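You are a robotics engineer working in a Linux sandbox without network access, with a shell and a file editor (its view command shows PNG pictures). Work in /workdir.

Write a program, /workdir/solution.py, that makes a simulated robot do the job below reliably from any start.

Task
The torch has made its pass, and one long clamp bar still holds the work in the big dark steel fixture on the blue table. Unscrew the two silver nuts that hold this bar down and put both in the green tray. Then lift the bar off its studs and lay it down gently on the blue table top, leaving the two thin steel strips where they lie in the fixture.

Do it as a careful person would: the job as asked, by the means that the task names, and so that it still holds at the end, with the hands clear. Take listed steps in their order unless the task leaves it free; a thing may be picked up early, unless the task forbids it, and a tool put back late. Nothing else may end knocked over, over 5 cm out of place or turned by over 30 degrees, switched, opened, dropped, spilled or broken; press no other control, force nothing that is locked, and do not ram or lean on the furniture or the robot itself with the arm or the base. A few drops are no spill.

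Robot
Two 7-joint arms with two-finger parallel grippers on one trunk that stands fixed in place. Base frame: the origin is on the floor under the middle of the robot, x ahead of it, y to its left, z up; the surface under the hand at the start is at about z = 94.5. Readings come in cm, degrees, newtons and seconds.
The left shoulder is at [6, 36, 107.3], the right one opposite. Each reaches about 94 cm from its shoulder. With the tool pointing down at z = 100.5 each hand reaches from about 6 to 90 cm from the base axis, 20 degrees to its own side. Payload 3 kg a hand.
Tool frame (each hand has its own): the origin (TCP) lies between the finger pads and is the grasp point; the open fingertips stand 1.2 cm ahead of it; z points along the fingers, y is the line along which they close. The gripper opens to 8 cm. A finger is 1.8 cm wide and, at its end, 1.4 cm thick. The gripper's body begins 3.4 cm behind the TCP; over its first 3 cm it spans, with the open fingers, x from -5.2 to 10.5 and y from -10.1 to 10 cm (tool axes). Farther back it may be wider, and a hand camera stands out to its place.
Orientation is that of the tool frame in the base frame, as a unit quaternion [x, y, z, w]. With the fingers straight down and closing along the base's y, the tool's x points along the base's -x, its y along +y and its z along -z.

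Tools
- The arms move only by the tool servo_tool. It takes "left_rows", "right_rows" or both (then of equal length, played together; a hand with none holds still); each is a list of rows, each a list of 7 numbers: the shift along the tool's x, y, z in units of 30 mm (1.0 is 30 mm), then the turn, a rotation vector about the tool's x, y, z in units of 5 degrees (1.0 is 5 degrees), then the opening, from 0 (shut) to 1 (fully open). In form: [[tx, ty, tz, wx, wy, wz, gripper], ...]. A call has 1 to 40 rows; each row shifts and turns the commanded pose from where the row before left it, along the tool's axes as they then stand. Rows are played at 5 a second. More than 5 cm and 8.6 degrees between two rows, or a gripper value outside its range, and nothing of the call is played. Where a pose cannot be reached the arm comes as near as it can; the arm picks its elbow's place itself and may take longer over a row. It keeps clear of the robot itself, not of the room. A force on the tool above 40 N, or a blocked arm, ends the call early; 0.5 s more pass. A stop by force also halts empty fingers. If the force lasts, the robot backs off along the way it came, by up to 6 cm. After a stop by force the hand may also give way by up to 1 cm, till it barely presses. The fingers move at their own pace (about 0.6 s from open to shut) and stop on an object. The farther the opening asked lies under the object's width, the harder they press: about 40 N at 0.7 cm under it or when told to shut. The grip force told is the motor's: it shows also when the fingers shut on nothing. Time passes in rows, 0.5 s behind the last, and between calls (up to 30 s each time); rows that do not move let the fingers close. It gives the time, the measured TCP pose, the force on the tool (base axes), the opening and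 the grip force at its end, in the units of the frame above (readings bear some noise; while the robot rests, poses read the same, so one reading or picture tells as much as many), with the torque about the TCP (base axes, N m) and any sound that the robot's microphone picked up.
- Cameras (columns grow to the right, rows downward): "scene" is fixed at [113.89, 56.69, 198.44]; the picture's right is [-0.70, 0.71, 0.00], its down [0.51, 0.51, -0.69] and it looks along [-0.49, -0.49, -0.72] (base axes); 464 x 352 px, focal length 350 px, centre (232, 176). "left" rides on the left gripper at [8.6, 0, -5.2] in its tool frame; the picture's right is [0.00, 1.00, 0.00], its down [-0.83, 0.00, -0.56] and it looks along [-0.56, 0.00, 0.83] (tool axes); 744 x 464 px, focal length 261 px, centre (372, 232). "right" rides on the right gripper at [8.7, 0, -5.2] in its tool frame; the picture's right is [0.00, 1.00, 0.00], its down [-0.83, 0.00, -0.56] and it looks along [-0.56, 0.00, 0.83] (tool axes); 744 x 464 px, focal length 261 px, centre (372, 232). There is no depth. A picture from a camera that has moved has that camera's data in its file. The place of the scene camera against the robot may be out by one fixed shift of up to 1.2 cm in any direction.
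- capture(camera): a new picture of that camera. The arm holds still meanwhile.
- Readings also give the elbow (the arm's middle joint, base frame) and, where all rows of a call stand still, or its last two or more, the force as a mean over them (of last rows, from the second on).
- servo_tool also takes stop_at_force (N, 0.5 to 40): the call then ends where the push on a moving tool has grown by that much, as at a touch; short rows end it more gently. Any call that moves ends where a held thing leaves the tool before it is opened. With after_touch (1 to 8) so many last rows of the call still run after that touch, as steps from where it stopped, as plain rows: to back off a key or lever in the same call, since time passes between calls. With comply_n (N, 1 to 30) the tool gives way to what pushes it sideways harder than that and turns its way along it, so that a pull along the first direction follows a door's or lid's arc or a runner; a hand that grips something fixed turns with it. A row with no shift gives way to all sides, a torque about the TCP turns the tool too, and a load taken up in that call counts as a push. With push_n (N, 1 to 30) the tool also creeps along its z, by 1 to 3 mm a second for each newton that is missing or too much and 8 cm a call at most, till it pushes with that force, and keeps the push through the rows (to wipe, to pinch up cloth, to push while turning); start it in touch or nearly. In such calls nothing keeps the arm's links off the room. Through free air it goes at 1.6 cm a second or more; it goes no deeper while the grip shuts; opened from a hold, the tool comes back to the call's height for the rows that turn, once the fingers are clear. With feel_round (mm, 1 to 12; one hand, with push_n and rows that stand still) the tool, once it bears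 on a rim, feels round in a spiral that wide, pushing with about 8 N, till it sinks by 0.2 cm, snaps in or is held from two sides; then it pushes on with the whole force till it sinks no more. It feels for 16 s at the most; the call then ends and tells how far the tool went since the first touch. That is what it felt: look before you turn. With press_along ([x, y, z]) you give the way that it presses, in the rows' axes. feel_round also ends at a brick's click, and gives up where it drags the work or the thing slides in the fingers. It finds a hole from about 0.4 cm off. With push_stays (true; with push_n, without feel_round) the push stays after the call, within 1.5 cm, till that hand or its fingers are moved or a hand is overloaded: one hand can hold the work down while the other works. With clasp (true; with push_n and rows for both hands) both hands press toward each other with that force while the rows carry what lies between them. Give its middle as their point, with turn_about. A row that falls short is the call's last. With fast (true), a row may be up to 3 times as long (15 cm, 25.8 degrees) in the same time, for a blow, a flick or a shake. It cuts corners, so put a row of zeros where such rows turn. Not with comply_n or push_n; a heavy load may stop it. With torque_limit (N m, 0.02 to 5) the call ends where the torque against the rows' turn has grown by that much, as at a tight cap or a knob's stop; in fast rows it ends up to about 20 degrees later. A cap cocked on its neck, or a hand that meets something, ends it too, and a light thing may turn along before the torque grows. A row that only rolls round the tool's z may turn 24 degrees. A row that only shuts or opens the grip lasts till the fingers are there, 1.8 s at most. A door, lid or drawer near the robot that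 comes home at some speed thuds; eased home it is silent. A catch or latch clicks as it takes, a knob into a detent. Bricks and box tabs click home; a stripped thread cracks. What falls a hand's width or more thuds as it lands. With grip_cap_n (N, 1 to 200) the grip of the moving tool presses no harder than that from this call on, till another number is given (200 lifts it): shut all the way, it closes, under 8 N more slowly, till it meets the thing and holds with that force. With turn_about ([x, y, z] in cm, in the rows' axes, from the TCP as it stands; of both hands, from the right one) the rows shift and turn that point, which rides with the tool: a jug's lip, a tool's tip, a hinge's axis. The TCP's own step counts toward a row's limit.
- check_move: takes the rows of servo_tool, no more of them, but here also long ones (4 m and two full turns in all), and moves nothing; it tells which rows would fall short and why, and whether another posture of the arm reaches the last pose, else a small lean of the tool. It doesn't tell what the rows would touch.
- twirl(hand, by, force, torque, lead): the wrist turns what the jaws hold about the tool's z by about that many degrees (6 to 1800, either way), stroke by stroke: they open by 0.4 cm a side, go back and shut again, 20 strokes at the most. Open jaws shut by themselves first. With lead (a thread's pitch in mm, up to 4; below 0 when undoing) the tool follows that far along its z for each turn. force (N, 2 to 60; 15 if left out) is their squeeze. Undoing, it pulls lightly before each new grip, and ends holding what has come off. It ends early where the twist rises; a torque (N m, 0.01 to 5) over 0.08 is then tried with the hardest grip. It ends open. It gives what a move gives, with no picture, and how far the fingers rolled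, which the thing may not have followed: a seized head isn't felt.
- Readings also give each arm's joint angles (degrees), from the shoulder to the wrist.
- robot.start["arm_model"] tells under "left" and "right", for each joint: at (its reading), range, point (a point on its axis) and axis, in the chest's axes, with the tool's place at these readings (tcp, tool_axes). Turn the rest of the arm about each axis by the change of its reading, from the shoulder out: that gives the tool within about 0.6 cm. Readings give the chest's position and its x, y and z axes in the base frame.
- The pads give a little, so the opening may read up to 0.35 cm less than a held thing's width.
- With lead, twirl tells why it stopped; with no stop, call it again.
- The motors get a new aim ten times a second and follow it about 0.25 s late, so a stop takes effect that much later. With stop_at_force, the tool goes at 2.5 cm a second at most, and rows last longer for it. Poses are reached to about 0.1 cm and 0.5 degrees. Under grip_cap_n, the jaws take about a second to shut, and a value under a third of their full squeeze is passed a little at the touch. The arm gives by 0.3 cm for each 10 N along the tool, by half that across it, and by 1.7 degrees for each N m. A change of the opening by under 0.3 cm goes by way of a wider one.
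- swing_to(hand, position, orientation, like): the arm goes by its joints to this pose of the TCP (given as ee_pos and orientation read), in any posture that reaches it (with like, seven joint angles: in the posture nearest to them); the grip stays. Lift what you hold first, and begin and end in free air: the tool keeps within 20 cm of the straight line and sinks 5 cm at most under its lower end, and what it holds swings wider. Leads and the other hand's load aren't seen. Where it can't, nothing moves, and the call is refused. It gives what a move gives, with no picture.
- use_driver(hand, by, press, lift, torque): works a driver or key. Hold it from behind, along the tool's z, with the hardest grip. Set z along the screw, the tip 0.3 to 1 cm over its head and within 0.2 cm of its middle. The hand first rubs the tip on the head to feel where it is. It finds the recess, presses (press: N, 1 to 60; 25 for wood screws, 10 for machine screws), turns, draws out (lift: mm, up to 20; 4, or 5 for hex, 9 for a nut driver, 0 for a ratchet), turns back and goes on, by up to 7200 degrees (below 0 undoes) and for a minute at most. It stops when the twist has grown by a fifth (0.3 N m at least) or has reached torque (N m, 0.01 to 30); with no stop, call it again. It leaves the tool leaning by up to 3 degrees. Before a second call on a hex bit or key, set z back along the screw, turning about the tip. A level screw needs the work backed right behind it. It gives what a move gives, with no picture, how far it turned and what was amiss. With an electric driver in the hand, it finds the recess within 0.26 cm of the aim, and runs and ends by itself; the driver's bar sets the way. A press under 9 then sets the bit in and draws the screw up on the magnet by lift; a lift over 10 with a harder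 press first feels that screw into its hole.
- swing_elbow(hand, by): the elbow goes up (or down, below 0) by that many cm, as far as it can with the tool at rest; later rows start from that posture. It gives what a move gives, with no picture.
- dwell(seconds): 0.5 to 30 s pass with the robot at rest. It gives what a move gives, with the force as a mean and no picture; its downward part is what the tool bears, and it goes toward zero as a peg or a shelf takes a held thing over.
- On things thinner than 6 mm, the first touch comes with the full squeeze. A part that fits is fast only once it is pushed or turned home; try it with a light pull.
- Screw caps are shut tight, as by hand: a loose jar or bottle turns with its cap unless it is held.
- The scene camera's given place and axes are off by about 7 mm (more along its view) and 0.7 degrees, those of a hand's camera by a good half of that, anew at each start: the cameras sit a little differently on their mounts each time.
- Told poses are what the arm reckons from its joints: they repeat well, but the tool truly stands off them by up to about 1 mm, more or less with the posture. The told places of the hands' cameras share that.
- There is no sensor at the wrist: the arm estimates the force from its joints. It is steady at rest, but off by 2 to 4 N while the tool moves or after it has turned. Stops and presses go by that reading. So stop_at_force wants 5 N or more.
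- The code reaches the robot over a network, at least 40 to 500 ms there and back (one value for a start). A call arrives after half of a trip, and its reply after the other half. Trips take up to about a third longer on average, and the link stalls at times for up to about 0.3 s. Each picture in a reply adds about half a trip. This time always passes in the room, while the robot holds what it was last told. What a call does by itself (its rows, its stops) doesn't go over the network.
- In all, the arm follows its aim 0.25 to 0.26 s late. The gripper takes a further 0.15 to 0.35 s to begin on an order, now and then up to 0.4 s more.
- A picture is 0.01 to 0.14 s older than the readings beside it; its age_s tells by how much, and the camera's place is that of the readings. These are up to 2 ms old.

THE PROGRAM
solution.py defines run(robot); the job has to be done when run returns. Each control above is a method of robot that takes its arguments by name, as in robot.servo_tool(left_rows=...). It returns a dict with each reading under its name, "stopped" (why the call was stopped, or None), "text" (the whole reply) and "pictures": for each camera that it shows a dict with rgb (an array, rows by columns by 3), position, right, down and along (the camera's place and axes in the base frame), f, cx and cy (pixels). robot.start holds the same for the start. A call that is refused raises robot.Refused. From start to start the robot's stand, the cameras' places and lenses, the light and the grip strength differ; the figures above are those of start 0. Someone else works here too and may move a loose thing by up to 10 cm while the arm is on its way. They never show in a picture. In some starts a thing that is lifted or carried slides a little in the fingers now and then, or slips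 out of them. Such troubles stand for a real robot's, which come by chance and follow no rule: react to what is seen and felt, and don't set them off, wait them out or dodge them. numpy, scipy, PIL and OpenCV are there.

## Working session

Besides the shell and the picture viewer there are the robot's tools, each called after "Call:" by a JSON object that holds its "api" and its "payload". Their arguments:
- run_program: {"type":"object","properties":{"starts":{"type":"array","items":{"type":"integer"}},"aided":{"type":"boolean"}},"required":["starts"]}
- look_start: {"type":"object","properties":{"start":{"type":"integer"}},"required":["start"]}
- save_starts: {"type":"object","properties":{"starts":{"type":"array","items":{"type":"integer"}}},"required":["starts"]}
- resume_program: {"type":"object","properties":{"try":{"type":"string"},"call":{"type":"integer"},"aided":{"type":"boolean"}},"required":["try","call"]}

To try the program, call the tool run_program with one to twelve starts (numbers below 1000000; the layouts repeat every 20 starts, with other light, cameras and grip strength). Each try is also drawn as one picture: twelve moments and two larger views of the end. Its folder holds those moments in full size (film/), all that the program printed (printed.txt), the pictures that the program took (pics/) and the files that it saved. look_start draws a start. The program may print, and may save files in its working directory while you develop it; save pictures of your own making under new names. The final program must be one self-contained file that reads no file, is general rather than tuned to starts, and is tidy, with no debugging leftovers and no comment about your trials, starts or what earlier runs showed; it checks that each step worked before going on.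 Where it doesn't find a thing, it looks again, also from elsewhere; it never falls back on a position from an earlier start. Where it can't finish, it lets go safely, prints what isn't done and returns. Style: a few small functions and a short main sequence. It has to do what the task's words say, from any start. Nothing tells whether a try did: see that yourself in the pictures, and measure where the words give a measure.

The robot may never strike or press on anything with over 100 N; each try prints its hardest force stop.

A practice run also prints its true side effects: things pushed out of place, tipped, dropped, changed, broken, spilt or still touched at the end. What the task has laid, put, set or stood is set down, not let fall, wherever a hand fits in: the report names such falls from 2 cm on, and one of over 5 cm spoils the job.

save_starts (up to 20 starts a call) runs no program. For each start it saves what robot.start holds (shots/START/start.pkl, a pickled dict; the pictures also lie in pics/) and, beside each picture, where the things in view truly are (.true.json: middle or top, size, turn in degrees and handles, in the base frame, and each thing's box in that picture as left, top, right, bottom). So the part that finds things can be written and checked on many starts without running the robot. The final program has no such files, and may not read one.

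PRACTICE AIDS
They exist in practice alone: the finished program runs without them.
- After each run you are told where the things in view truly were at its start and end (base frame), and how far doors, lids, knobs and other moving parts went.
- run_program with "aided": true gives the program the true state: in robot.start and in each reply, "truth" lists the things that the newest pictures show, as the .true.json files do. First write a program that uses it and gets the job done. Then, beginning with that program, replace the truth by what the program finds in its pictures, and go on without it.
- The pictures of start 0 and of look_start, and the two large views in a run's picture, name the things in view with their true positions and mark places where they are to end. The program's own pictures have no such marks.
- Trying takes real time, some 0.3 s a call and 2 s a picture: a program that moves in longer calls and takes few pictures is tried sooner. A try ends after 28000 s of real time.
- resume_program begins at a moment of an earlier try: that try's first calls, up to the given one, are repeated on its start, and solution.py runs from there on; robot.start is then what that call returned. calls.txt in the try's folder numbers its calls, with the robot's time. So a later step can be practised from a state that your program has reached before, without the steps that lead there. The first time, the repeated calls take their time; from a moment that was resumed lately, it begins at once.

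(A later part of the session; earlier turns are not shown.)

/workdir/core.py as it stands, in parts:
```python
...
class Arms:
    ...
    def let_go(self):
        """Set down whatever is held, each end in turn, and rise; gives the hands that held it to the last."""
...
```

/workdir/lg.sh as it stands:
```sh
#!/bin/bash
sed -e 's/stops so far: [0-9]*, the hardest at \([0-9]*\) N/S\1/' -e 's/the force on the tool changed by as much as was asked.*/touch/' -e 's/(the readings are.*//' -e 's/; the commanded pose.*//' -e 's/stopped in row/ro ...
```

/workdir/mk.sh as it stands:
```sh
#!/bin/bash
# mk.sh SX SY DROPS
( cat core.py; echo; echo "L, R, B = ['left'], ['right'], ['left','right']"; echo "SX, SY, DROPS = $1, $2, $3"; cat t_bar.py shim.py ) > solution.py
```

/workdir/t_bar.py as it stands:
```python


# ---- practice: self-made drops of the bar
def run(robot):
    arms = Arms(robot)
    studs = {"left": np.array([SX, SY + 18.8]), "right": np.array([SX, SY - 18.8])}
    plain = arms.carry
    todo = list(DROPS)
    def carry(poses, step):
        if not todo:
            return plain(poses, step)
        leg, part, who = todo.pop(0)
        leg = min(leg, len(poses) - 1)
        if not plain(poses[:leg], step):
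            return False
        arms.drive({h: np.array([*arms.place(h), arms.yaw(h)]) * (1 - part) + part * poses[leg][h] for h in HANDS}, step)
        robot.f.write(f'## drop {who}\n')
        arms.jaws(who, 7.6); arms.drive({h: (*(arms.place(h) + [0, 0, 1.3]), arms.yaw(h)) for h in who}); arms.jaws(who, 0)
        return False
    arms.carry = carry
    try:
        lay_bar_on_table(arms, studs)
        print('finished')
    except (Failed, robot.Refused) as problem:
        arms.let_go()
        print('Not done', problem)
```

Call:
{"api": "resume_program", "payload": {"try": "runs/013_start27", "call": 100}}

```text
start 27: the program ran to its end; ended at 974 s after 63 calls; force stops 0; side effects: none; picture: runs/026_start27/film.png
truly, at the start (base frame, cm): steel clamping fixture middle [57.6, 0.8, 97.6], turned -90.0 degrees; clamp bar middle [52.6, 0.8, 97.8], turned -90.0 degrees; blue table top [58.0, 0.0, 94.5], turned -90.0 degrees; steel coupon middle [53.8, 0.8, 97.1], turned -90.0 degrees; steel coupon middle [61.4, 0.8, 97.1], turned -90.0 degrees; red weld button middle [75.9, 47.6, 108.8], slid to -0.0 (shut 0.0, open 0.5); cover glass drawer middle [59.0, 51.4, 104.7], slid to -0.0 (shut 0.0, open 8.2); flange nut middle [52.6, 19.6, 99.0], turned -90.0 degrees; flange nut middle [52.6, -18.0, 99.0], turned -90.0 degrees; laser welding torch middle [82.9, 53.3, 105.8], turned -99.0 degrees; jig bolt middle [86.2, -3.3, 97.4], turned -90.0 degrees
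truly, at the end (base frame, cm): steel clamping fixture middle [57.6, 0.8, 97.6], turned -90.0 degrees; clamp bar middle [32.1, 0.6, 95.0], turned -91.0 degrees; blue table top [58.0, 0.0, 94.5], turned -90.0 degrees; steel coupon middle [53.8, 0.8, 97.1], turned -90.0 degrees; steel coupon middle [61.4, 0.8, 97.1], turned -90.0 degrees; flange nut middle [40.2, -39.1, 95.6], turned -43.0 degrees; green finished work tray middle [40.5, -43.0, 96.5], turned -90.0 degrees; flange nut middle [40.0, -47.1, 95.6], turned -30.0 degrees
truly, parts that move: red weld button slides from 0 (shut) to 5 (open) mm: -0 at the start, -0 to -0 on the way, -0 at the end; cover glass drawer slides from 0 (shut) to 82 (open) mm: -0 at the start, -0 to -0 on the way, -0 at the end
Trying again: the bar slipped or was held up on its way
finished
```

```bash
cd /workdir; ./lg.sh 025_start27 | sed -n '36,80p'; echo; echo ======; ./lg.sh 026_start27 | sed -n '36,80p'
```

```text
22 l t904 [51.01, 13.82, 112.51] -90 F[1.5, 0.1, -1.6] gap 7.95 0  
22 r t904 [51.11, -12.11, 112.45] 90 F[-0.7, 0.2, -0.8] gap 7.99 0  
23 l t905 [51.09, 13.84, 112.52] -90 F[0.8, -0.3, -1.4] gap 7.95 0  
23 r t905 [51.07, -12.13, 112.49] 90 F[-0.5, -0.3, -1.6] gap 7.99 0  
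24 cap left []
25 cap right []
26 l t907 [48.23, 14.19, 112.48] -91 F[2.1, 0.5, -1.5] gap 7.95 0  
26 r t907 [47.71, -11.89, 112.43] 89 F[-0.2, -1.0, -1.4] gap 7.99 0  
27 l t908 [48.12, 14.18, 103.64] -91 F[0.5, 0.6, 0.0] gap 7.95 0  
27 r t908 [47.61, -11.71, 103.84] 89 F[-1.5, -0.8, -0.7] gap 7.99 0  
28 l t910 [48.13, 14.16, 103.66] -91 F[1.2, -0.1, 0.0] gap 7.95 0  
28 r t910 [47.65, -11.77, 103.82] 89 F[-1.1, -0.6, -1.0] gap 7.99 0  
29 l t916 [48.15, 14.2, 98.25] -91 F[0.0, 0.7, -0.2] gap 7.95 0 T row 26 (left hand): touch
30 l t917 [48.19, 14.19, 98.25] -91 F[-0.4, -0.1, -0.2] gap 7.95 0 T row 3 (left hand): touch
31 l t917 [48.1, 14.19, 98.35] -91 F[-0.2, 0.7, -1.5] gap 7.95 0  
32 r t923 [47.63, -11.73, 98.22] 89 F[0.4, 1.0, 1.5] gap 7.99 0 T row 25 (right hand): touch
33 r t924 [47.63, -11.73, 98.21] 89 F[-0.5, -0.7, 1.2] gap 7.99 0 T row 3 (right hand): touch
34 r t925 [47.64, -11.75, 98.36] 89 F[-0.2, 0.2, -0.5] gap 7.99 0  
35 l t927 [48.1, 14.19, 98.34] -91 F[-0.5, -0.1, -0.7] gap 7.03 20  
35 r t927 [47.67, -11.76, 98.38] 89 F[-0.8, -1.0, 0.8] gap 7.03 20  
36 l t928 [48.11, 14.19, 102.74] -91 F[0.5, -1.3, -13.2] gap 7.03 20  
36 r t928 [47.68, -11.75, 102.71] 89 F[-1.5, -0.4, -11.6] gap 7.03 20  
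37 l t929 [46.83, 14.17, 102.72] -91 F[0.0, 1.0, -12.3] gap 7.03 20  
37 r t929 [46.38, -11.76, 102.69] 89 F[-0.5, -0.6, -10.6] gap 7.03 20  
38 l t931 [46.79, 14.14, 99.13] -91 F[-0.2, 0.9, -10.6] gap 7.0 20  
38 r t931 [46.36, -11.8, 99.1] 89 F[-0.6, -0.4, -11.3] gap 7.03 20  
39 l t935 [32.37, 13.77, 99.04] -91 F[0.3, -3.7, -10.9] gap 7.0 20  
39 r t935 [31.91, -12.16, 99.04] 89 F[-0.7, 4.5, -11.4] gap 7.0 20  
40 l t939 [32.34, 13.73, 95.84] -91 F[0.7, -1.2, -9.7] gap 7.0 20 T row 16 (right hand): touch
40 r t939 [31.89, -12.21, 95.9] 89 F[-1.4, 1.3, -11.9] gap 7.0 20 T row 16 (right hand): touch
41 l t940 [32.34, 13.74, 95.84] -91 F[-0.3, -4.6, -11.5] gap 7.0 20  
41 r t940 [31.9, -12.2, 95.89] 89 F[-1.3, 4.5, -11.1] gap 7.0 20  
42 l t941 [32.36, 13.74, 95.83] -91 F[1.0, -2.1, -10.2] gap 7.0 20 T row 3 (right hand): touch
42 r t941 [31.89, -12.2, 95.89] 89 F[-0.4, 1.9, -11.5] gap 7.0 20 T row 3 (right hand): touch
43 l t942 [32.35, 13.75, 95.85] -91 F[0.3, -5.1, -11.0] gap 7.0 20  
43 r t942 [31.89, -12.18, 95.91] 89 F[-0.6, 5.3, -10.3] gap 7.0 20  
44 l t944 [32.37, 13.75, 95.82] -91 F[0.9, -0.2, -10.1] gap 7.0 20 T row 3 (left hand): touch
45 l t945 [32.37, 13.75, 95.82] -91 F[0.5, -0.1, -10.2] gap 7.0 20  
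45 r t945 [31.87, -12.18, 95.92] 89 F[-0.6, 1.9, -12.3] gap 7.0 20  
46 l t946 [32.39, 13.76, 95.8] -91 F[2.1, -1.8, -9.9] gap 7.0 19 T row 3 (left hand): touch
47 l t947 [32.41, 13.75, 95.82] -91 F[1.5, -1.5, -9.7] gap 7.0 20  
47 r t947 [31.87, -12.18, 95.91] 89 F[0.1, 1.3, -11.9] gap 7.0 20  
48 r t948 [31.85, -12.18, 95.93] 89 F[-0.5, 1.9, -12.6] gap 7.0 20 T row 3 (right hand): touch
49 l t950 [32.42, 13.75, 95.81] -91 F[1.1, -1.7, -9.5] gap 7.0 20  
49 r t950 [31.85, -12.18, 95.9] 89 F[-0.2, 1.1, -11.4] gap 7.0 20  

======
22 l t905 [50.5, 13.69, 112.56] -90 F[0.7, 1.0, -2.9] gap 7.95 0  
22 r t905 [50.45, -12.2, 112.44] 90 F[-0.7, -0.8, -1.2] gap 7.99 0  
23 l t906 [50.54, 13.76, 112.48] -90 F[1.3, 1.4, -0.9] gap 7.95 0  
23 r t906 [50.45, -12.19, 112.59] 90 F[0.0, -0.7, -0.9] gap 7.99 0  
24 cap left []
25 cap right []
26 l t909 [48.2, 14.1, 112.47] -91 F[0.5, 1.5, 0.3] gap 7.95 0  
26 r t909 [48.06, -11.98, 112.47] 89 F[-1.6, -0.7, -0.7] gap 7.99 0  
27 l t910 [48.23, 14.08, 103.74] -91 F[0.3, 1.8, -0.3] gap 7.95 0  
27 r t910 [47.97, -11.87, 103.67] 89 F[-1.4, 0.4, -0.4] gap 7.99 0  
28 l t912 [48.26, 14.06, 103.72] -91 F[0.6, 1.4, -1.0] gap 7.95 0  
28 r t912 [47.91, -11.93, 103.67] 89 F[-0.7, -0.2, -1.7] gap 7.99 0  
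29 l t918 [48.34, 14.0, 98.24] -91 F[0.4, 1.0, -0.8] gap 7.95 0 T row 25 (left hand): touch
30 l t919 [48.33, 14.01, 98.24] -91 F[0.7, -1.0, 0.5] gap 7.95 0 T row 3 (left hand): touch
31 l t919 [48.34, 14.01, 98.34] -91 F[0.0, -1.1, 0.7] gap 7.95 0  
32 r t925 [47.95, -11.94, 98.22] 89 F[-0.1, 0.2, 0.1] gap 7.99 0 T row 26 (right hand): touch
33 r t926 [47.94, -11.93, 98.2] 89 F[-0.5, -0.4, 1.0] gap 7.99 0 T row 3 (right hand): touch
34 r t927 [47.92, -11.96, 98.32] 89 F[-0.1, 0.2, -0.8] gap 7.99 0  
35 l t929 [48.24, 14.04, 98.34] -91 F[-2.4, -1.8, 0.2] gap 7.03 20  
35 r t929 [47.95, -11.97, 98.36] 89 F[-1.1, -0.9, -0.2] gap 7.03 20  
36 l t931 [48.34, 14.03, 102.32] -91 F[-0.8, -2.0, -11.6] gap 7.0 19  
36 r t931 [47.96, -11.96, 102.74] 89 F[0.3, 1.0, -10.2] gap 7.0 20  
37 l t932 [46.76, 14.02, 103.16] -90 F[0.9, -0.5, -11.9] gap 7.0 20  
37 r t932 [46.46, -11.98, 102.71] 89 F[-1.4, 0.3, -12.0] gap 7.0 20  
38 l t934 [46.78, 14.03, 99.1] -91 F[-0.1, -1.0, -8.6] gap 7.0 19  
38 r t934 [46.49, -11.98, 99.15] 89 F[0.8, -0.4, -11.7] gap 7.0 19  
39 l t938 [32.3, 13.87, 99.02] -90 F[-0.2, -2.4, -11.3] gap 7.0 20  
39 r t938 [31.99, -12.11, 99.0] 89 F[0.2, 1.1, -11.4] gap 7.0 19  
40 l t941 [32.26, 13.89, 95.88] -91 F[-0.3, -2.3, -10.9] gap 7.0 19 T row 15 (left hand): touch
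40 r t941 [31.95, -12.1, 95.89] 89 F[-1.1, 2.6, -10.4] gap 7.0 20 T row 15 (left hand): touch
41 l t943 [32.27, 13.89, 95.89] -91 F[-0.5, -1.3, -11.0] gap 7.0 20  
41 r t943 [31.96, -12.1, 95.89] 89 F[-1.5, 2.1, -9.5] gap 7.0 20  
42 l t944 [32.25, 13.9, 95.87] -91 F[0.4, -0.1, -11.3] gap 7.0 20 T row 3 (right hand): touch
42 r t944 [31.95, -12.1, 95.89] 89 F[-0.4, 0.9, -10.4] gap 7.0 19 T row 3 (right hand): touch
43 l t945 [32.26, 13.89, 95.88] -91 F[0.0, 0.1, -11.9] gap 7.0 20  
43 r t945 [31.96, -12.1, 95.89] 89 F[-0.4, 0.5, -10.1] gap 7.0 20  
44 l t946 [32.26, 13.9, 95.88] -91 F[0.5, -0.7, -11.6] gap 7.0 19 T row 3 (left hand): touch
45 l t947 [32.27, 13.9, 95.9] -91 F[0.3, -0.8, -11.7] gap 7.0 19  
45 r t947 [31.97, -12.09, 95.89] 89 F[0.3, -0.2, -10.3] gap 7.0 20  
46 l t948 [32.28, 13.9, 95.89] -91 F[0.0, -0.2, -10.8] gap 7.0 19 T row 2 (left hand): touch
47 l t950 [32.29, 13.9, 95.89] -91 F[0.0, -0.6, -10.6] gap 7.0 20  
47 r t950 [31.97, -12.09, 95.9] 89 F[0.5, 0.4, -10.7] gap 7.0 19  
48 r t951 [31.97, -12.09, 95.9] 89 F[-0.5, 0.5, -9.6] gap 7.0 20 T row 3 (right hand): touch
49 l t952 [32.29, 13.9, 95.89] -91 F[0.9, -0.7, -10.3] gap 7.0 19  
49 r t952 [31.97, -12.09, 95.9] 89 F[-0.4, 0.2, -9.5] gap 7.0 20  
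```

```bash
cd /workdir && python - <<'E'
t=open('t_bar.py').read()
t=t.replace("        robot.f.write(f'## drop {who}\\n')\n","        robot.f.write(f'## drop {who}\\n')\n        if who=='lean':\n            arms.let_go(); return False\n")
open('t_bar.py','w').write(t)
E
./mk.sh 52.6 0.8 "[(1,0.45,'lean')]"
```

```text
(no output)
```

Call:
{"api": "resume_program", "payload": {"try": "runs/013_start27", "call": 100}}

```text
start 27: the program ran to its end; ended at 1022 s after 94 calls; force stops 0; side effects: none; picture: runs/027_start27/film.png
truly, at the start (base frame, cm): steel clamping fixture middle [57.6, 0.8, 97.6], turned -90.0 degrees; clamp bar middle [52.6, 0.8, 97.8], turned -90.0 degrees; blue table top [58.0, 0.0, 94.5], turned -90.0 degrees; steel coupon middle [53.8, 0.8, 97.1], turned -90.0 degrees; steel coupon middle [61.4, 0.8, 97.1], turned -90.0 degrees; red weld button middle [75.9, 47.6, 108.8], slid to -0.0 (shut 0.0, open 0.5); cover glass drawer middle [59.0, 51.4, 104.7], slid to -0.0 (shut 0.0, open 8.2); flange nut middle [52.6, 19.6, 99.0], turned -90.0 degrees; flange nut middle [52.6, -18.0, 99.0], turned -90.0 degrees; laser welding torch middle [82.9, 53.3, 105.8], turned -99.0 degrees; jig bolt middle [86.2, -3.3, 97.4], turned -90.0 degrees
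truly, at the end (base frame, cm): steel clamping fixture middle [57.6, 0.8, 97.6], turned -90.0 degrees; clamp bar middle [32.1, 0.5, 95.0], turned -91.0 degrees; blue table top [58.0, 0.0, 94.5], turned -90.0 degrees; steel coupon middle [53.8, 0.8, 97.1], turned -90.0 degrees; steel coupon middle [61.4, 0.8, 97.1], turned -90.0 degrees; flange nut middle [40.2, -39.1, 95.6], turned -43.0 degrees; green finished work tray middle [40.5, -43.0, 96.5], turned -90.0 degrees; flange nut middle [40.0, -47.1, 95.6], turned -30.0 degrees
truly, parts that move: red weld button slides from 0 (shut) to 5 (open) mm: -0 at the start, -0 to -0 on the way, -0 at the end; cover glass drawer slides from 0 (shut) to 82 (open) mm: -0 at the start, -0 to -0 on the way, -0 at the end
Trying again: the bar slipped or was held up on its way
Trying again: the bar could not be gripped where it lay
finished
```

```bash
cd /workdir; ./lg.sh 027_start27 | sed -n '36,125p'
```

```text
22 r t904 [49.91, -12.16, 101.81] 90 F[0.0, 1.0, -10.4] gap 7.0 21  
23 l t905 [49.94, 13.78, 101.84] -90 F[-0.6, -1.4, -9.1] gap 7.0 20 T row 3 (left hand): touch
24 l t906 [49.97, 13.77, 101.84] -90 F[-0.6, -1.5, -8.9] gap 7.0 20  
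24 r t906 [49.91, -12.16, 101.82] 90 F[0.8, 0.4, -11.2] gap 7.0 20  
25 r t908 [49.91, -12.17, 101.81] 90 F[1.8, 1.6, -10.6] gap 7.0 20 T row 3 (right hand): touch
26 l t909 [49.98, 13.76, 101.85] -90 F[-1.1, -0.5, -9.6] gap 7.0 20  
26 r t909 [49.9, -12.17, 101.82] 90 F[0.8, 0.8, -11.1] gap 7.0 20  
27 r t910 [49.92, -12.17, 101.82] 90 F[0.4, 0.9, -10.0] gap 7.0 20 T row 3 (right hand): touch
28 l t911 [49.99, 13.76, 101.85] -90 F[-0.3, -0.6, -10.0] gap 7.0 20  
28 r t911 [49.92, -12.17, 101.82] 90 F[-0.1, 1.2, -11.0] gap 7.0 20  
29 l t913 [49.99, 13.76, 101.85] -90 F[0.0, -0.8, -2.0] gap 7.99 0  
29 r t913 [49.89, -12.13, 101.82] 90 F[0.9, 1.2, -0.6] gap 7.99 0  
30 l t914 [49.97, 13.82, 110.54] -90 F[0.0, -0.1, -2.7] gap 7.99 0  
30 r t914 [49.87, -12.18, 110.51] 90 F[0.3, 1.0, -0.4] gap 7.99 0  
31 l t915 [49.98, 13.81, 110.5] -90 F[-0.6, -0.5, -1.5] gap 7.99 0  
31 r t915 [49.86, -12.2, 110.48] 90 F[0.2, 0.2, -0.5] gap 7.99 0  
32 l t916 [49.98, 13.79, 112.45] -90 F[-0.6, 1.5, -2.5] gap 7.99 0  
32 r t916 [49.97, -12.2, 112.5] 90 F[0.9, -0.7, -0.6] gap 7.99 0  
33 l t917 [49.85, 13.8, 112.55] -90 F[-0.8, 0.8, -2.7] gap 7.99 0  
33 r t917 [49.85, -12.11, 112.51] 90 F[1.0, 0.8, -0.8] gap 7.99 0  
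34 cap left []
35 cap right []
36 l t919 [49.87, 14.04, 112.52] -91 F[-2.0, -0.1, -1.8] gap 7.99 0  
36 r t919 [49.39, -11.95, 112.51] 89 F[0.3, -0.7, 0.3] gap 7.99 0  
37 l t920 [49.78, 14.04, 103.63] -91 F[-0.7, 0.5, -1.2] gap 7.99 0  
37 r t920 [49.5, -11.96, 103.7] 89 F[0.9, 0.2, -0.2] gap 7.99 0  
38 l t922 [49.77, 14.04, 103.66] -91 F[-0.5, 0.8, -1.5] gap 7.99 0  
38 r t922 [49.48, -11.94, 103.71] 89 F[0.5, -0.3, 0.0] gap 7.99 0  
39 l t927 [49.67, 14.09, 98.67] -91 F[0.3, -0.5, -1.1] gap 7.99 0 T row 24 (left hand): touch
40 l t928 [49.68, 14.05, 98.5] -91 F[0.2, -0.3, -1.0] gap 7.99 0 T row 4 (left hand): touch
41 l t929 [49.79, 14.03, 98.69] -91 F[-0.3, -0.8, -0.4] gap 7.99 0  
42 r t934 [49.48, -11.93, 98.46] 89 F[0.5, 0.2, 1.8] gap 7.99 0 T row 23 (right hand): touch
43 r t935 [49.51, -11.9, 98.45] 89 F[-0.2, -0.7, -0.6] gap 7.99 0 T row 3 (right hand): touch
44 r t936 [49.49, -11.91, 98.58] 89 F[-0.7, -0.4, -0.3] gap 7.99 0  
45 l t939 [46.29, 14.17, 98.42] -91 F[0.7, -0.7, -5.9] gap 7.99 0 T 
45 r t939 [46.01, -11.91, 98.35] 89 F[1.1, 0.1, -5.5] gap 7.99 0 T 
46 l t941 [46.16, 14.17, 110.74] -91 F[0.7, -2.5, -0.9] gap 7.99 0  
46 r t941 [45.92, -11.86, 110.74] 89 F[0.3, 0.6, -0.2] gap 7.99 0  
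47 l t942 [46.16, 14.16, 110.74] -91 F[0.3, -2.4, 0.1] gap 7.99 0  
47 r t942 [45.9, -11.86, 110.69] 89 F[-0.4, 1.0, 0.4] gap 7.99 0  
48 l t943 [46.15, 14.17, 112.58] -91 F[1.8, -0.6, 0.0] gap 7.99 0  
48 r t943 [45.88, -11.87, 112.59] 89 F[0.3, 0.5, -0.5] gap 7.99 0  
49 l t944 [46.05, 14.16, 112.45] -90 F[1.4, -0.3, 0.0] gap 7.99 0  
49 r t944 [46.1, -11.84, 112.47] 90 F[0.2, 0.6, 0.3] gap 7.99 0  
50 cap left []
51 cap right []
52 l t947 [46.05, 14.16, 112.45] -90 F[0.6, -0.2, -0.8] gap 0.0 16  
52 r t947 [46.08, -11.85, 112.45] 90 F[0.1, 0.5, 0.3] gap 0.0 15  
53 l t949 [47.67, 13.99, 103.62] -91 F[1.0, -0.8, -0.5] gap 0.0 16  
53 r t949 [47.25, -11.99, 103.68] 89 F[-1.0, -0.3, 0.4] gap 0.0 14  
54 l t953 [47.64, 13.97, 99.49] -91 F[0.0, -0.9, 1.5] gap 0.0 16 T row 20 (right hand): touch
54 r t953 [47.24, -12.01, 99.43] 89 F[0.8, 1.1, 0.2] gap 0.0 14 T row 20 (right hand): touch
55 l t954 [47.64, 13.97, 99.49] -91 F[-0.1, 0.9, 0.5] gap 0.0 16 T row 3 (right hand): touch
55 r t954 [47.23, -12.01, 99.43] 89 F[-0.8, -0.1, 1.7] gap 0.0 15 T row 3 (right hand): touch
56 l t956 [47.67, 13.96, 112.46] -91 F[1.3, 1.1, -1.3] gap 0.0 16  
56 r t956 [47.27, -12.03, 112.47] 89 F[-0.4, -1.5, -0.4] gap 0.0 15  
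57 l t957 [47.55, 14.02, 112.48] -91 F[0.1, -0.2, -0.8] gap 7.95 0  
57 r t957 [47.27, -11.92, 112.45] 89 F[0.1, -0.3, -0.6] gap 7.95 0  
58 l t958 [47.6, 14.11, 103.63] -91 F[0.0, -0.8, -0.3] gap 7.95 0  
58 r t958 [47.16, -11.93, 103.69] 89 F[-1.0, 0.3, 0.3] gap 7.95 0  
59 l t960 [47.59, 14.09, 103.7] -91 F[0.3, -1.0, -0.8] gap 7.95 0  
59 r t960 [47.18, -11.95, 103.71] 89 F[-1.8, -0.4, -0.2] gap 7.95 0  
60 l t965 [47.55, 14.09, 98.24] -91 F[0.2, 0.1, 1.7] gap 7.95 0 T row 24 (left hand): touch
61 l t966 [47.55, 14.09, 98.24] -91 F[-0.7, 0.4, -0.4] gap 7.99 0 T row 3 (left hand): touch
62 l t967 [47.56, 14.08, 98.36] -91 F[-0.2, 0.1, -1.1] gap 7.95 0  
63 r t973 [47.21, -11.96, 98.25] 89 F[-0.7, -1.4, 0.0] gap 7.99 0 T row 25 (right hand): touch
64 r t974 [47.22, -11.95, 98.23] 89 F[0.4, 1.1, 0.8] gap 7.95 0 T row 3 (right hand): touch
65 r t975 [47.21, -11.94, 98.35] 89 F[-0.3, 0.5, 0.8] gap 7.95 0  
66 l t976 [47.53, 14.09, 98.33] -91 F[-0.3, 1.3, 0.5] gap 7.03 20  
66 r t976 [47.22, -11.94, 98.34] 89 F[0.0, -0.1, 0.1] gap 7.03 20  
67 l t978 [47.54, 14.12, 102.68] -91 F[-1.5, 0.3, -12.5] gap 7.03 20  
67 r t978 [47.23, -11.89, 102.72] 89 F[0.4, 1.0, -11.1] gap 7.0 20  
68 l t979 [46.84, 14.03, 102.77] -91 F[-0.3, -3.0, -12.3] gap 7.03 20  
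68 r t979 [46.52, -12.01, 102.75] 89 F[0.9, 3.1, -11.1] gap 7.0 20  
69 l t980 [46.68, 14.11, 99.11] -90 F[-0.1, 1.2, -12.3] gap 7.0 19  
69 r t980 [46.45, -11.91, 99.08] 89 F[1.3, 2.3, -11.6] gap 7.0 20  
70 l t984 [32.19, 13.78, 99.15] -90 F[0.6, -2.9, -12.6] gap 7.0 20  
70 r t984 [31.97, -12.25, 99.1] 89 F[0.9, 6.5, -11.5] gap 7.0 20  
71 l t988 [32.19, 13.83, 95.82] -91 F[-0.3, -0.5, -9.7] gap 7.0 20 T row 16 (right hand): touch
71 r t988 [31.89, -12.21, 95.83] 89 F[-1.7, 0.9, -8.3] gap 7.0 20 T row 16 (right hand): touch
72 l t990 [32.2, 13.76, 95.81] -91 F[-0.6, -2.9, -9.7] gap 7.0 20  
72 r t990 [31.9, -12.26, 95.83] 89 F[-1.3, 2.6, -10.2] gap 7.0 20  
73 l t991 [32.22, 13.78, 95.8] -91 F[1.2, -2.0, -10.3] gap 7.0 20 T row 3 (right hand): touch
73 r t991 [31.94, -12.25, 95.82] 89 F[0.6, 1.7, -11.1] gap 7.0 20 T row 3 (right hand): touch
74 l t992 [32.23, 13.75, 95.81] -91 F[1.7, -4.5, -9.5] gap 7.0 20  
74 r t992 [31.93, -12.28, 95.83] 89 F[-0.6, 5.2, -10.0] gap 7.0 19  
75 l t993 [32.23, 13.75, 95.79] -91 F[0.2, -1.1, -10.2] gap 7.0 19 T row 3 (left hand): touch
76 l t994 [32.24, 13.81, 95.79] -91 F[-0.5, -3.3, -10.6] gap 7.0 19  
76 r t994 [31.93, -12.23, 95.82] 89 F[-0.1, 2.8, -10.2] gap 7.0 19  
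77 l t996 [32.23, 13.79, 95.79] -90 F[-0.3, -2.3, -9.0] gap 7.0 20 T row 3 (left hand): touch
```

```bash
cd /workdir && cat core.py shim.py > solution.py && cp core.py core_v3.py && python -c "import solution"
```

```text
(no output)
```

Call:
{"api": "run_program", "payload": {"starts": [32,33,34,35,36,37,38,39,40,41,42,43]}}

```text
start 32: the program ran to its end; ended at 956 s after 155 calls; force stops 0; side effects: none; picture: runs/028_start32/film.png
truly, at the start (base frame, cm): steel clamping fixture middle [62.6, 0.8, 97.6], turned -90.0 degrees; clamp bar middle [57.6, 0.8, 97.8], turned -90.0 degrees; blue table top [63.0, 0.0, 94.5], turned -90.0 degrees; steel coupon middle [58.8, 0.8, 97.1], turned -90.0 degrees; steel coupon middle [66.4, 0.8, 97.1], turned -90.0 degrees; flange nut middle [57.6, -18.0, 99.0], turned -90.0 degrees; flange nut middle [57.6, 19.6, 99.0], turned -90.0 degrees; red weld button middle [80.9, 47.5, 108.8], slid to -0.0 (shut 0.0, open 0.5); cover glass drawer middle [64.0, 51.4, 104.7], slid to -0.0 (shut 0.0, open 8.2); green finished work tray middle [45.5, -43.0, 96.5], turned -90.0 degrees; laser welding torch middle [87.9, 53.3, 105.8], turned -99.0 degrees
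truly, at the end (base frame, cm): steel clamping fixture middle [62.6, 0.8, 97.6], turned -90.0 degrees; clamp bar middle [37.1, 0.9, 95.0], turned -90.0 degrees; blue table top [63.0, 0.0, 94.5], turned -90.0 degrees; steel coupon middle [58.8, 0.8, 97.1], turned -90.0 degrees; steel coupon middle [66.4, 0.8, 97.1], turned -90.0 degrees; flange nut middle [45.1, -38.6, 95.6], turned -68.0 degrees; green finished work tray middle [45.5, -43.0, 96.5], turned -90.0 degrees; flange nut middle [45.0, -46.6, 95.6], turned 150.0 degrees
truly, parts that move: red weld button slides from 0 (shut) to 5 (open) mm: -0 at the start, -0 to -0 on the way, -0 at the end; cover glass drawer slides from 0 (shut) to 82 (open) mm: -0 at the start, -0 to -0 on the way, -0 at the end

start 33: the program ran to its end; ended at 937 s after 147 calls; force stops 0; side effects: none; picture: runs/028_start33/film.png
truly, at the start (base frame, cm): steel clamping fixture middle [57.6, 0.8, 97.6], turned -90.0 degrees; clamp bar middle [52.6, 0.8, 97.8], turned -90.0 degrees; blue table top [58.0, 0.0, 94.5], turned -90.0 degrees; steel coupon middle [53.8, 0.8, 97.1], turned -90.0 degrees; steel coupon middle [61.4, 0.8, 97.1], turned -90.0 degrees; flange nut middle [52.6, 19.6, 99.0], turned -90.0 degrees; flange nut middle [52.6, -18.0, 99.0], turned -90.0 degrees; red weld button middle [75.9, 47.6, 108.8], slid to -0.0 (shut 0.0, open 0.5); cover glass drawer middle [59.0, 51.4, 104.7], slid to -0.0 (shut 0.0, open 8.2); green finished work tray middle [40.5, -43.0, 96.5], turned -90.0 degrees; laser welding torch middle [82.9, 53.3, 105.8], turned -99.0 degrees; jig bolt middle [86.2, 4.9, 97.4], turned -90.0 degrees; curved steel piece middle [88.8, 0.8, 97.4], turned -90.0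 degrees; jig bolt middle [91.8, 3.4, 97.4], turned -90.0 degrees; square steel workpiece middle [88.1, 0.8, 95.8], turned -90.0 degrees; jig bolt middle [86.2, -3.3, 97.4], turned -90.0 degrees
truly, at the end (base frame, cm): steel clamping fixture middle [57.6, 0.8, 97.6], turned -90.0 degrees; clamp bar middle [32.2, 0.5, 95.0], turned -90.0 degrees; blue table top [58.0, 0.0, 94.5], turned -90.0 degrees; steel coupon middle [53.8, 0.8, 97.1], turned -90.0 degrees; steel coupon middle [61.4, 0.8, 97.1], turned -90.0 degrees; flange nut middle [40.6, -38.9, 95.6], turned -30.0 degrees; green finished work tray middle [40.5, -43.0, 96.5], turned -90.0 degrees; flange nut middle [40.5, -47.1, 95.6], turned 150.0 degrees
truly, parts that move: red weld button slides from 0 (shut) to 5 (open) mm: -0 at the start, -0 to -0 on the way, -0 at the end; cover glass drawer slides from 0 (shut) to 82 (open) mm: -0 at the start, -0 to -0 on the way, -0 at the end

start 34: the program ran to its end; ended at 499 s after 116 calls; force stops 0; side effects: none; picture: runs/028_start34/film.png
truly, at the start (base frame, cm): steel clamping fixture middle [62.6, 5.8, 97.6], turned -90.0 degrees; clamp bar middle [57.6, 5.8, 97.8], turned -90.0 degrees; blue table top [63.0, 5.0, 94.5], turned -90.0 degrees; steel coupon middle [58.8, 5.8, 97.1], turned -90.0 degrees; steel coupon middle [66.4, 5.8, 97.1], turned -90.0 degrees; flange nut middle [57.6, -13.0, 99.0], turned -90.0 degrees; flange nut middle [57.6, 24.6, 99.0], turned -90.0 degrees; green finished work tray middle [45.5, -38.0, 96.5], turned -90.0 degrees; cover glass drawer middle [64.0, 56.4, 104.7], slid to -0.0 (shut 0.0, open 8.2)
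truly, at the end (base frame, cm): steel clamping fixture middle [62.6, 5.8, 97.6], turned -90.0 degrees; clamp bar middle [57.6, 5.8, 97.8], turned -90.0 degrees; blue table top [63.0, 5.0, 94.5], turned -90.0 degrees; steel coupon middle [58.8, 5.8, 97.1], turned -90.0 degrees; steel coupon middle [66.4, 5.8, 97.1], turned -90.0 degrees; flange nut middle [49.7, -20.3, 97.7], turned 70.0 degrees; green finished work tray middle [45.5, -38.0, 96.5], turned -90.0 degrees; flange nut middle [57.6, 24.6, 99.0], turned -90.0 degrees; cover glass drawer middle [64.0, 56.4, 104.7], slid to -0.0 (shut 0.0, open 8.2)
truly, parts that move: cover glass drawer slides from 0 (shut) to 82 (open) mm: -0 at the start, -0 to -0 on the way, -0 at the end; red weld button slides from 0 (shut) to 5 (open) mm: -0 at the start, -0 to -0 on the way, -0 at the end
Looking again: the nut was lost on its way
Looking again: a hand did not get to its place
Looking again: a hand did not get to its place
Looking again: a hand did not get to its place
Looking again: a hand did not get to its place
Looking again: a hand did not get to its place
Looking again: a hand did not get to its place
Looking again: a hand did not get to its place
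Looking again: a hand did not get to its place
Looking again: a hand did not get to its place
Looking again: a hand did not get to its place
Looking again: a hand did not get to its place
Not done: putting both nuts in the tray and laying the bar on the table (a nut could not be brought to the tray)

start 35: the program ran to its end; ended at 975 s after 148 calls; force stops 0; side effects: none; picture: runs/028_start35/film.png
truly, at the start (base frame, cm): steel clamping fixture middle [57.6, 0.8, 97.6], turned -90.0 degrees; clamp bar middle [52.6, 0.8, 97.8], turned -90.0 degrees; blue table top [58.0, 0.0, 94.5], turned -90.0 degrees; steel coupon middle [53.8, 0.8, 97.1], turned -90.0 degrees; steel coupon middle [61.4, 0.8, 97.1], turned -90.0 degrees; cover glass drawer middle [59.0, 51.5, 104.7], slid to -0.0 (shut 0.0, open 8.2); red weld button middle [75.9, 47.6, 108.8], slid to -0.0 (shut 0.0, open 0.5); flange nut middle [52.6, 19.6, 99.0], turned -90.0 degrees; flange nut middle [52.6, -18.0, 99.0], turned -90.0 degrees; laser welding torch middle [82.9, 53.3, 105.8], turned -99.0 degrees; green finished work tray middle [40.5, -43.0, 96.5], turned -90.0 degrees; jig bolt middle [86.2, 4.9, 97.4], turned -90.0 degrees
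truly, at the end (base frame, cm): steel clamping fixture middle [57.6, 0.8, 97.6], turned -90.0 degrees; clamp bar middle [32.4, 0.6, 95.0], turned -90.0 degrees; blue table top [58.0, 0.0, 94.5], turned -90.0 degrees; steel coupon middle [53.8, 0.8, 97.1], turned -90.0 degrees; steel coupon middle [61.4, 0.8, 97.1], turned -90.0 degrees; flange nut middle [40.6, -39.2, 95.6], turned -44.0 degrees; green finished work tray middle [40.5, -43.0, 96.5], turned -90.0 degrees; flange nut middle [40.4, -47.4, 95.6], turned 150.0 degrees
truly, parts that move: cover glass drawer slides from 0 (shut) to 82 (open) mm: -0 at the start, -0 to -0 on the way, -0 at the end; red weld button slides from 0 (shut) to 5 (open) mm: -0 at the start, -0 to -0 on the way, -0 at the end

start 36: the program ran to its end; ended at 971 s after 157 calls; force stops 0; side effects: none; picture: runs/028_start36/film.png
truly, at the start (base frame, cm): steel clamping fixture middle [62.6, 5.8, 97.6], turned -90.0 degrees; clamp bar middle [57.6, 5.8, 97.8], turned -90.0 degrees; blue table top [63.0, 5.0, 94.5], turned -90.0 degrees; steel coupon middle [58.8, 5.8, 97.1], turned -90.0 degrees; steel coupon middle [66.4, 5.8, 97.1], turned -90.0 degrees; flange nut middle [57.6, 24.6, 99.0], turned -90.0 degrees; flange nut middle [57.6, -13.0, 99.0], turned -90.0 degrees; cover glass drawer middle [64.0, 56.4, 104.7], slid to -0.0 (shut 0.0, open 8.2); green finished work tray middle [45.5, -38.0, 96.5], turned -90.0 degrees; red weld button middle [80.9, 52.5, 108.8], slid to -0.0 (shut 0.0, open 0.5); laser welding torch middle [87.9, 58.3, 105.8], turned -99.0 degrees
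truly, at the end (base frame, cm): steel clamping fixture middle [62.6, 5.8, 97.6], turned -90.0 degrees; clamp bar middle [37.1, 5.9, 95.0], turned -90.0 degrees; blue table top [63.0, 5.0, 94.5], turned -90.0 degrees; steel coupon middle [58.8, 5.8, 97.1], turned -90.0 degrees; steel coupon middle [66.4, 5.8, 97.1], turned -90.0 degrees; flange nut middle [45.2, -33.7, 95.6], turned -53.0 degrees; green finished work tray middle [45.5, -38.0, 96.5], turned -90.0 degrees; flange nut middle [44.8, -41.9, 95.6], turned 150.0 degrees
truly, parts that move: cover glass drawer slides from 0 (shut) to 82 (open) mm: -0 at the start, -0 to -0 on the way, -0 at the end; red weld button slides from 0 (shut) to 5 (open) mm: -0 at the start, -0 to -0 on the way, -0 at the end

start 37: the program ran to its end; ended at 955 s after 148 calls; force stops 0; side effects: none; picture: runs/028_start37/film.png
truly, at the start (base frame, cm): steel clamping fixture middle [57.6, 0.8, 97.6], turned -90.0 degrees; clamp bar middle [52.6, 0.8, 97.8], turned -90.0 degrees; blue table top [58.0, 0.0, 94.5], turned -90.0 degrees; steel coupon middle [53.8, 0.8, 97.1], turned -90.0 degrees; steel coupon middle [61.4, 0.8, 97.1], turned -90.0 degrees; flange nut middle [52.6, 19.6, 99.0], turned -90.0 degrees; flange nut middle [52.6, -18.0, 99.0], turned -90.0 degrees; cover glass drawer middle [59.0, 51.4, 104.7], slid to -0.0 (shut 0.0, open 8.2); green finished work tray middle [40.5, -43.0, 96.5], turned -90.0 degrees; red weld button middle [75.9, 47.6, 108.8], slid to -0.0 (shut 0.0, open 0.5); jig bolt middle [86.2, -3.3, 97.4], turned -90.0 degrees
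truly, at the end (base frame, cm): steel clamping fixture middle [57.6, 0.8, 97.6], turned -90.0 degrees; clamp bar middle [32.1, 0.7, 95.0], turned -90.0 degrees; blue table top [58.0, 0.0, 94.5], turned -90.0 degrees; steel coupon middle [53.8, 0.8, 97.1], turned -90.0 degrees; steel coupon middle [61.4, 0.8, 97.1], turned -90.0 degrees; flange nut middle [40.6, -39.2, 95.6], turned -61.0 degrees; green finished work tray middle [40.5, -43.0, 96.5], turned -90.0 degrees; flange nut middle [40.4, -47.2, 95.6], turned 150.0 degrees
truly, parts that move: cover glass drawer slides from 0 (shut) to 82 (open) mm: -0 at the start, -0 to -0 on the way, -0 at the end; red weld button slides from 0 (shut) to 5 (open) mm: -0 at the start, -0 to -0 on the way, -0 at the end

start 38: the program ran to its end; ended at 479 s after 130 calls; force stops 0; side effects: none; picture: runs/028_start38/film.png
truly, at the start (base frame, cm): steel clamping fixture middle [62.6, 5.8, 97.6], turned -90.0 degrees; clamp bar middle [57.6, 5.8, 97.8], turned -90.0 degrees; blue table top [63.0, 5.0, 94.5], turned -90.0 degrees; steel coupon middle [58.8, 5.8, 97.1], turned -90.0 degrees; steel coupon middle [66.4, 5.8, 97.1], turned -90.0 degrees; flange nut middle [57.6, 24.6, 99.0], turned -90.0 degrees; flange nut middle [57.6, -13.0, 99.0], turned -90.0 degrees; cover glass drawer middle [64.0, 56.4, 104.7], slid to -0.0 (shut 0.0, open 8.2); green finished work tray middle [45.5, -38.0, 96.5], turned -90.0 degrees; red weld button middle [80.9, 52.5, 108.8], slid to -0.0 (shut 0.0, open 0.5)
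truly, at the end (base frame, cm): steel clamping fixture middle [62.6, 5.8, 97.6], turned -90.0 degrees; clamp bar middle [57.6, 5.8, 97.8], turned -90.0 degrees; blue table top [63.0, 5.0, 94.5], turned -90.0 degrees; steel coupon middle [58.8, 5.8, 97.1], turned -90.0 degrees; steel coupon middle [66.4, 5.8, 97.1], turned -90.0 degrees; flange nut middle [49.9, -20.5, 97.7], turned 70.0 degrees; green finished work tray middle [45.5, -38.0, 96.5], turned -90.0 degrees; flange nut middle [57.6, 24.6, 99.0], turned -90.0 degrees; cover glass drawer middle [64.0, 56.4, 104.7], slid to -0.0 (shut 0.0, open 8.2)
truly, parts that move: cover glass drawer slides from 0 (shut) to 82 (open) mm: -0 at the start, -0 to -0 on the way, -0 at the end; red weld button slides from 0 (shut) to 5 (open) mm: -0 at the start, -0 to -0 on the way, -0 at the end
Looking again: the nut was lost on its way
Looking again: a hand did not get to its place
Looking again: a hand did not get to its place
Looking again: a hand did not get to its place
Looking again: a hand did not get to its place
Looking again: a hand did not get to its place
Looking again: a hand did not get to its place
Looking again: a hand did not get to its place
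Looking again: a hand did not get to its place
Looking again: a hand did not get to its place
Looking again: a hand did not get to its place
Looking again: a hand did not get to its place
Not done: putting both nuts in the tray and laying the bar on the table (a nut could not be brought to the tray)

start 39: the program ran to its end; ended at 970 s after 157 calls; force stops 0; side effects: none; picture: runs/028_start39/film.png
truly, at the start (base frame, cm): steel clamping fixture middle [62.6, 5.8, 97.6], turned -90.0 degrees; clamp bar middle [57.6, 5.8, 97.8], turned -90.0 degrees; blue table top [63.0, 5.0, 94.5], turned -90.0 degrees; steel coupon middle [58.8, 5.8, 97.1], turned -90.0 degrees; steel coupon middle [66.4, 5.8, 97.1], turned -90.0 degrees; flange nut middle [57.6, -13.0, 99.0], turned -90.0 degrees; flange nut middle [57.6, 24.6, 99.0], turned -90.0 degrees; green finished work tray middle [45.5, -38.0, 96.5], turned -90.0 degrees; cover glass drawer middle [64.0, 56.4, 104.7], slid to -0.0 (shut 0.0, open 8.2)
truly, at the end (base frame, cm): steel clamping fixture middle [62.6, 5.8, 97.6], turned -90.0 degrees; clamp bar middle [37.7, 5.7, 95.0], turned -90.0 degrees; blue table top [63.0, 5.0, 94.5], turned -90.0 degrees; steel coupon middle [58.8, 5.8, 97.1], turned -90.0 degrees; steel coupon middle [66.4, 5.8, 97.1], turned -90.0 degrees; flange nut middle [45.6, -34.3, 95.6], turned -90.0 degrees; green finished work tray middle [45.5, -38.0, 96.5], turned -90.0 degrees; flange nut middle [45.7, -42.4, 95.6], turned 150.0 degrees
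truly, parts that move: cover glass drawer slides from 0 (shut) to 82 (open) mm: -0 at the start, -0 to -0 on the way, -0 at the end; red weld button slides from 0 (shut) to 5 (open) mm: -0 at the start, -0 to -0 on the way, -0 at the end

start 40: the program ran to its end; ended at 969 s after 156 calls; force stops 0; side effects: none; picture: runs/028_start40/film.png
truly, at the start (base frame, cm): steel clamping fixture middle [62.6, 0.8, 97.6], turned -90.0 degrees; clamp bar middle [57.6, 0.8, 97.8], turned -90.0 degrees; blue table top [63.0, 0.0, 94.5], turned -90.0 degrees; steel coupon middle [58.8, 0.8, 97.1], turned -90.0 degrees; steel coupon middle [66.4, 0.8, 97.1], turned -90.0 degrees; flange nut middle [57.6, 19.6, 99.0], turned -90.0 degrees; cover glass drawer middle [64.0, 51.4, 104.7], slid to -0.0 (shut 0.0, open 8.2); flange nut middle [57.6, -18.0, 99.0], turned -90.0 degrees; laser welding torch middle [87.9, 53.3, 105.8], turned -99.0 degrees; green finished work tray middle [45.5, -43.0, 96.5], turned -90.0 degrees
truly, at the end (base frame, cm): steel clamping fixture middle [62.6, 0.8, 97.6], turned -90.0 degrees; clamp bar middle [37.4, 0.7, 95.0], turned -90.0 degrees; blue table top [63.0, 0.0, 94.5], turned -90.0 degrees; steel coupon middle [58.8, 0.8, 97.1], turned -90.0 degrees; steel coupon middle [66.4, 0.8, 97.1], turned -90.0 degrees; flange nut middle [45.2, -38.4, 95.6], turned -52.0 degrees; green finished work tray middle [45.5, -43.0, 96.5], turned -90.0 degrees; flange nut middle [45.1, -46.5, 95.6], turned 150.0 degrees
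truly, parts that move: cover glass drawer slides from 0 (shut) to 82 (open) mm: -0 at the start, -0 to -0 on the way, -0 at the end; red weld button slides from 0 (shut) to 5 (open) mm: -0 at the start, -0 to -0 on the way, -0 at the end

start 41: the program ran to its end; ended at 947 s after 149 calls; force stops 0; side effects: none; picture: runs/028_start41/film.png
truly, at the start (base frame, cm): steel clamping fixture middle [57.6, 0.8, 97.6], turned -90.0 degrees; clamp bar middle [52.6, 0.8, 97.8], turned -90.0 degrees; blue table top [58.0, 0.0, 94.5], turned -90.0 degrees; steel coupon middle [53.8, 0.8, 97.1], turned -90.0 degrees; steel coupon middle [61.4, 0.8, 97.1], turned -90.0 degrees; flange nut middle [52.6, -18.0, 99.0], turned -90.0 degrees; flange nut middle [52.6, 19.6, 99.0], turned -90.0 degrees; green finished work tray middle [40.5, -43.0, 96.5], turned -90.0 degrees; jig bolt middle [86.2, -3.3, 97.4], turned -90.0 degrees; cover glass drawer middle [59.0, 51.4, 104.7], slid to -0.0 (shut 0.0, open 8.2); red weld button middle [75.9, 47.6, 108.8], slid to -0.0 (shut 0.0, open 0.5); curved steel piece middle [88.8, 0.8, 97.4], turned -90.0 degrees; jig bolt middle [91.8, -1.8, 97.4], turned -90.0 degrees; square steel workpiece middle [88.1, 0.8, 95.8], turned -90.0 degrees; jig bolt middle [86.2, 4.9, 97.4], turned -90.0 degrees
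truly, at the end (base frame, cm): steel clamping fixture middle [57.6, 0.8, 97.6], turned -90.0 degrees; clamp bar middle [32.4, 0.8, 95.0], turned -90.0 degrees; blue table top [58.0, 0.0, 94.5], turned -90.0 degrees; steel coupon middle [53.8, 0.8, 97.1], turned -90.0 degrees; steel coupon middle [61.4, 0.8, 97.1], turned -90.0 degrees; flange nut middle [40.7, -38.7, 95.6], turned -54.0 degrees; green finished work tray middle [40.5, -43.0, 96.5], turned -90.0 degrees; flange nut middle [40.1, -46.7, 95.6], turned 150.0 degrees
truly, parts that move: cover glass drawer slides from 0 (shut) to 82 (open) mm: -0 at the start, -0 to -0 on the way, -0 at the end; red weld button slides from 0 (shut) to 5 (open) mm: -0 at the start, -0 to -0 on the way, -0 at the end

start 42: the program ran to its end; ended at 978 s after 173 calls; force stops 0; side effects: none; picture: runs/028_start42/film.png
truly, at the start (base frame, cm): steel clamping fixture middle [62.6, 5.8, 97.6], turned -90.0 degrees; clamp bar middle [57.6, 5.8, 97.8], turned -90.0 degrees; blue table top [63.0, 5.0, 94.5], turned -90.0 degrees; steel coupon middle [58.8, 5.8, 97.1], turned -90.0 degrees; steel coupon middle [66.4, 5.8, 97.1], turned -90.0 degrees; flange nut middle [57.6, -13.0, 99.0], turned -90.0 degrees; flange nut middle [57.6, 24.6, 99.0], turned -90.0 degrees; green finished work tray middle [45.5, -38.0, 96.5], turned -90.0 degrees; cover glass drawer middle [64.0, 56.4, 104.7], slid to -0.0 (shut 0.0, open 8.2); red weld button middle [80.9, 52.5, 108.8], slid to -0.0 (shut 0.0, open 0.5)
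truly, at the end (base frame, cm): steel clamping fixture middle [62.6, 5.8, 97.6], turned -90.0 degrees; clamp bar middle [37.6, 5.7, 95.0], turned -90.0 degrees; blue table top [63.0, 5.0, 94.5], turned -90.0 degrees; steel coupon middle [58.8, 5.8, 97.1], turned -90.0 degrees; steel coupon middle [66.4, 5.8, 97.1], turned -90.0 degrees; flange nut middle [45.1, -33.9, 95.6], turned -90.0 degrees; green finished work tray middle [45.5, -38.0, 96.5], turned -90.0 degrees; flange nut middle [45.0, -42.0, 95.6], turned 150.0 degrees
truly, parts that move: cover glass drawer slides from 0 (shut) to 82 (open) mm: -0 at the start, -0 to -0 on the way, -0 at the end; red weld button slides from 0 (shut) to 5 (open) mm: -0 at the start, -0 to -0 on the way, -0 at the end
Looking again: the nut was lost on its way

start 43: the program ran to its end; ended at 957 s after 157 calls; force stops 0; side effects: none; picture: runs/028_start43/film.png
truly, at the start (base frame, cm): steel clamping fixture middle [62.6, 0.8, 97.6], turned -90.0 degrees; clamp bar middle [57.6, 0.8, 97.8], turned -90.0 degrees; blue table top [63.0, 0.0, 94.5], turned -90.0 degrees; steel coupon middle [58.8, 0.8, 97.1], turned -90.0 degrees; steel coupon middle [66.4, 0.8, 97.1], turned -90.0 degrees; flange nut middle [57.6, 19.6, 99.0], turned -90.0 degrees; flange nut middle [57.6, -18.0, 99.0], turned -90.0 degrees; cover glass drawer middle [64.0, 51.4, 104.7], slid to -0.0 (shut 0.0, open 8.2); red weld button middle [80.9, 47.5, 108.8], slid to -0.0 (shut 0.0, open 0.5); green finished work tray middle [45.5, -43.0, 96.5], turned -90.0 degrees; laser welding torch middle [87.9, 53.3, 105.8], turned -99.0 degrees; jig bolt middle [91.2, 4.9, 97.4], turned -90.0 degrees
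truly, at the end (base frame, cm): steel clamping fixture middle [62.6, 0.8, 97.6], turned -90.0 degrees; clamp bar middle [37.7, 1.1, 95.0], turned -90.0 degrees; blue table top [63.0, 0.0, 94.5], turned -90.0 degrees; steel coupon middle [58.8, 0.8, 97.1], turned -90.0 degrees; steel coupon middle [66.4, 0.8, 97.1], turned -90.0 degrees; flange nut middle [45.6, -38.8, 95.6], turned -60.0 degrees; green finished work tray middle [45.5, -43.0, 96.5], turned -90.0 degrees; flange nut middle [45.2, -46.9, 95.6], turned 150.0 degrees
truly, parts that move: cover glass drawer slides from 0 (shut) to 82 (open) mm: -0 at the start, -0 to -0 on the way, -0 at the end; red weld button slides from 0 (shut) to 5 (open) mm: -0 at the start, -0 to -0 on the way, -0 at the end
```

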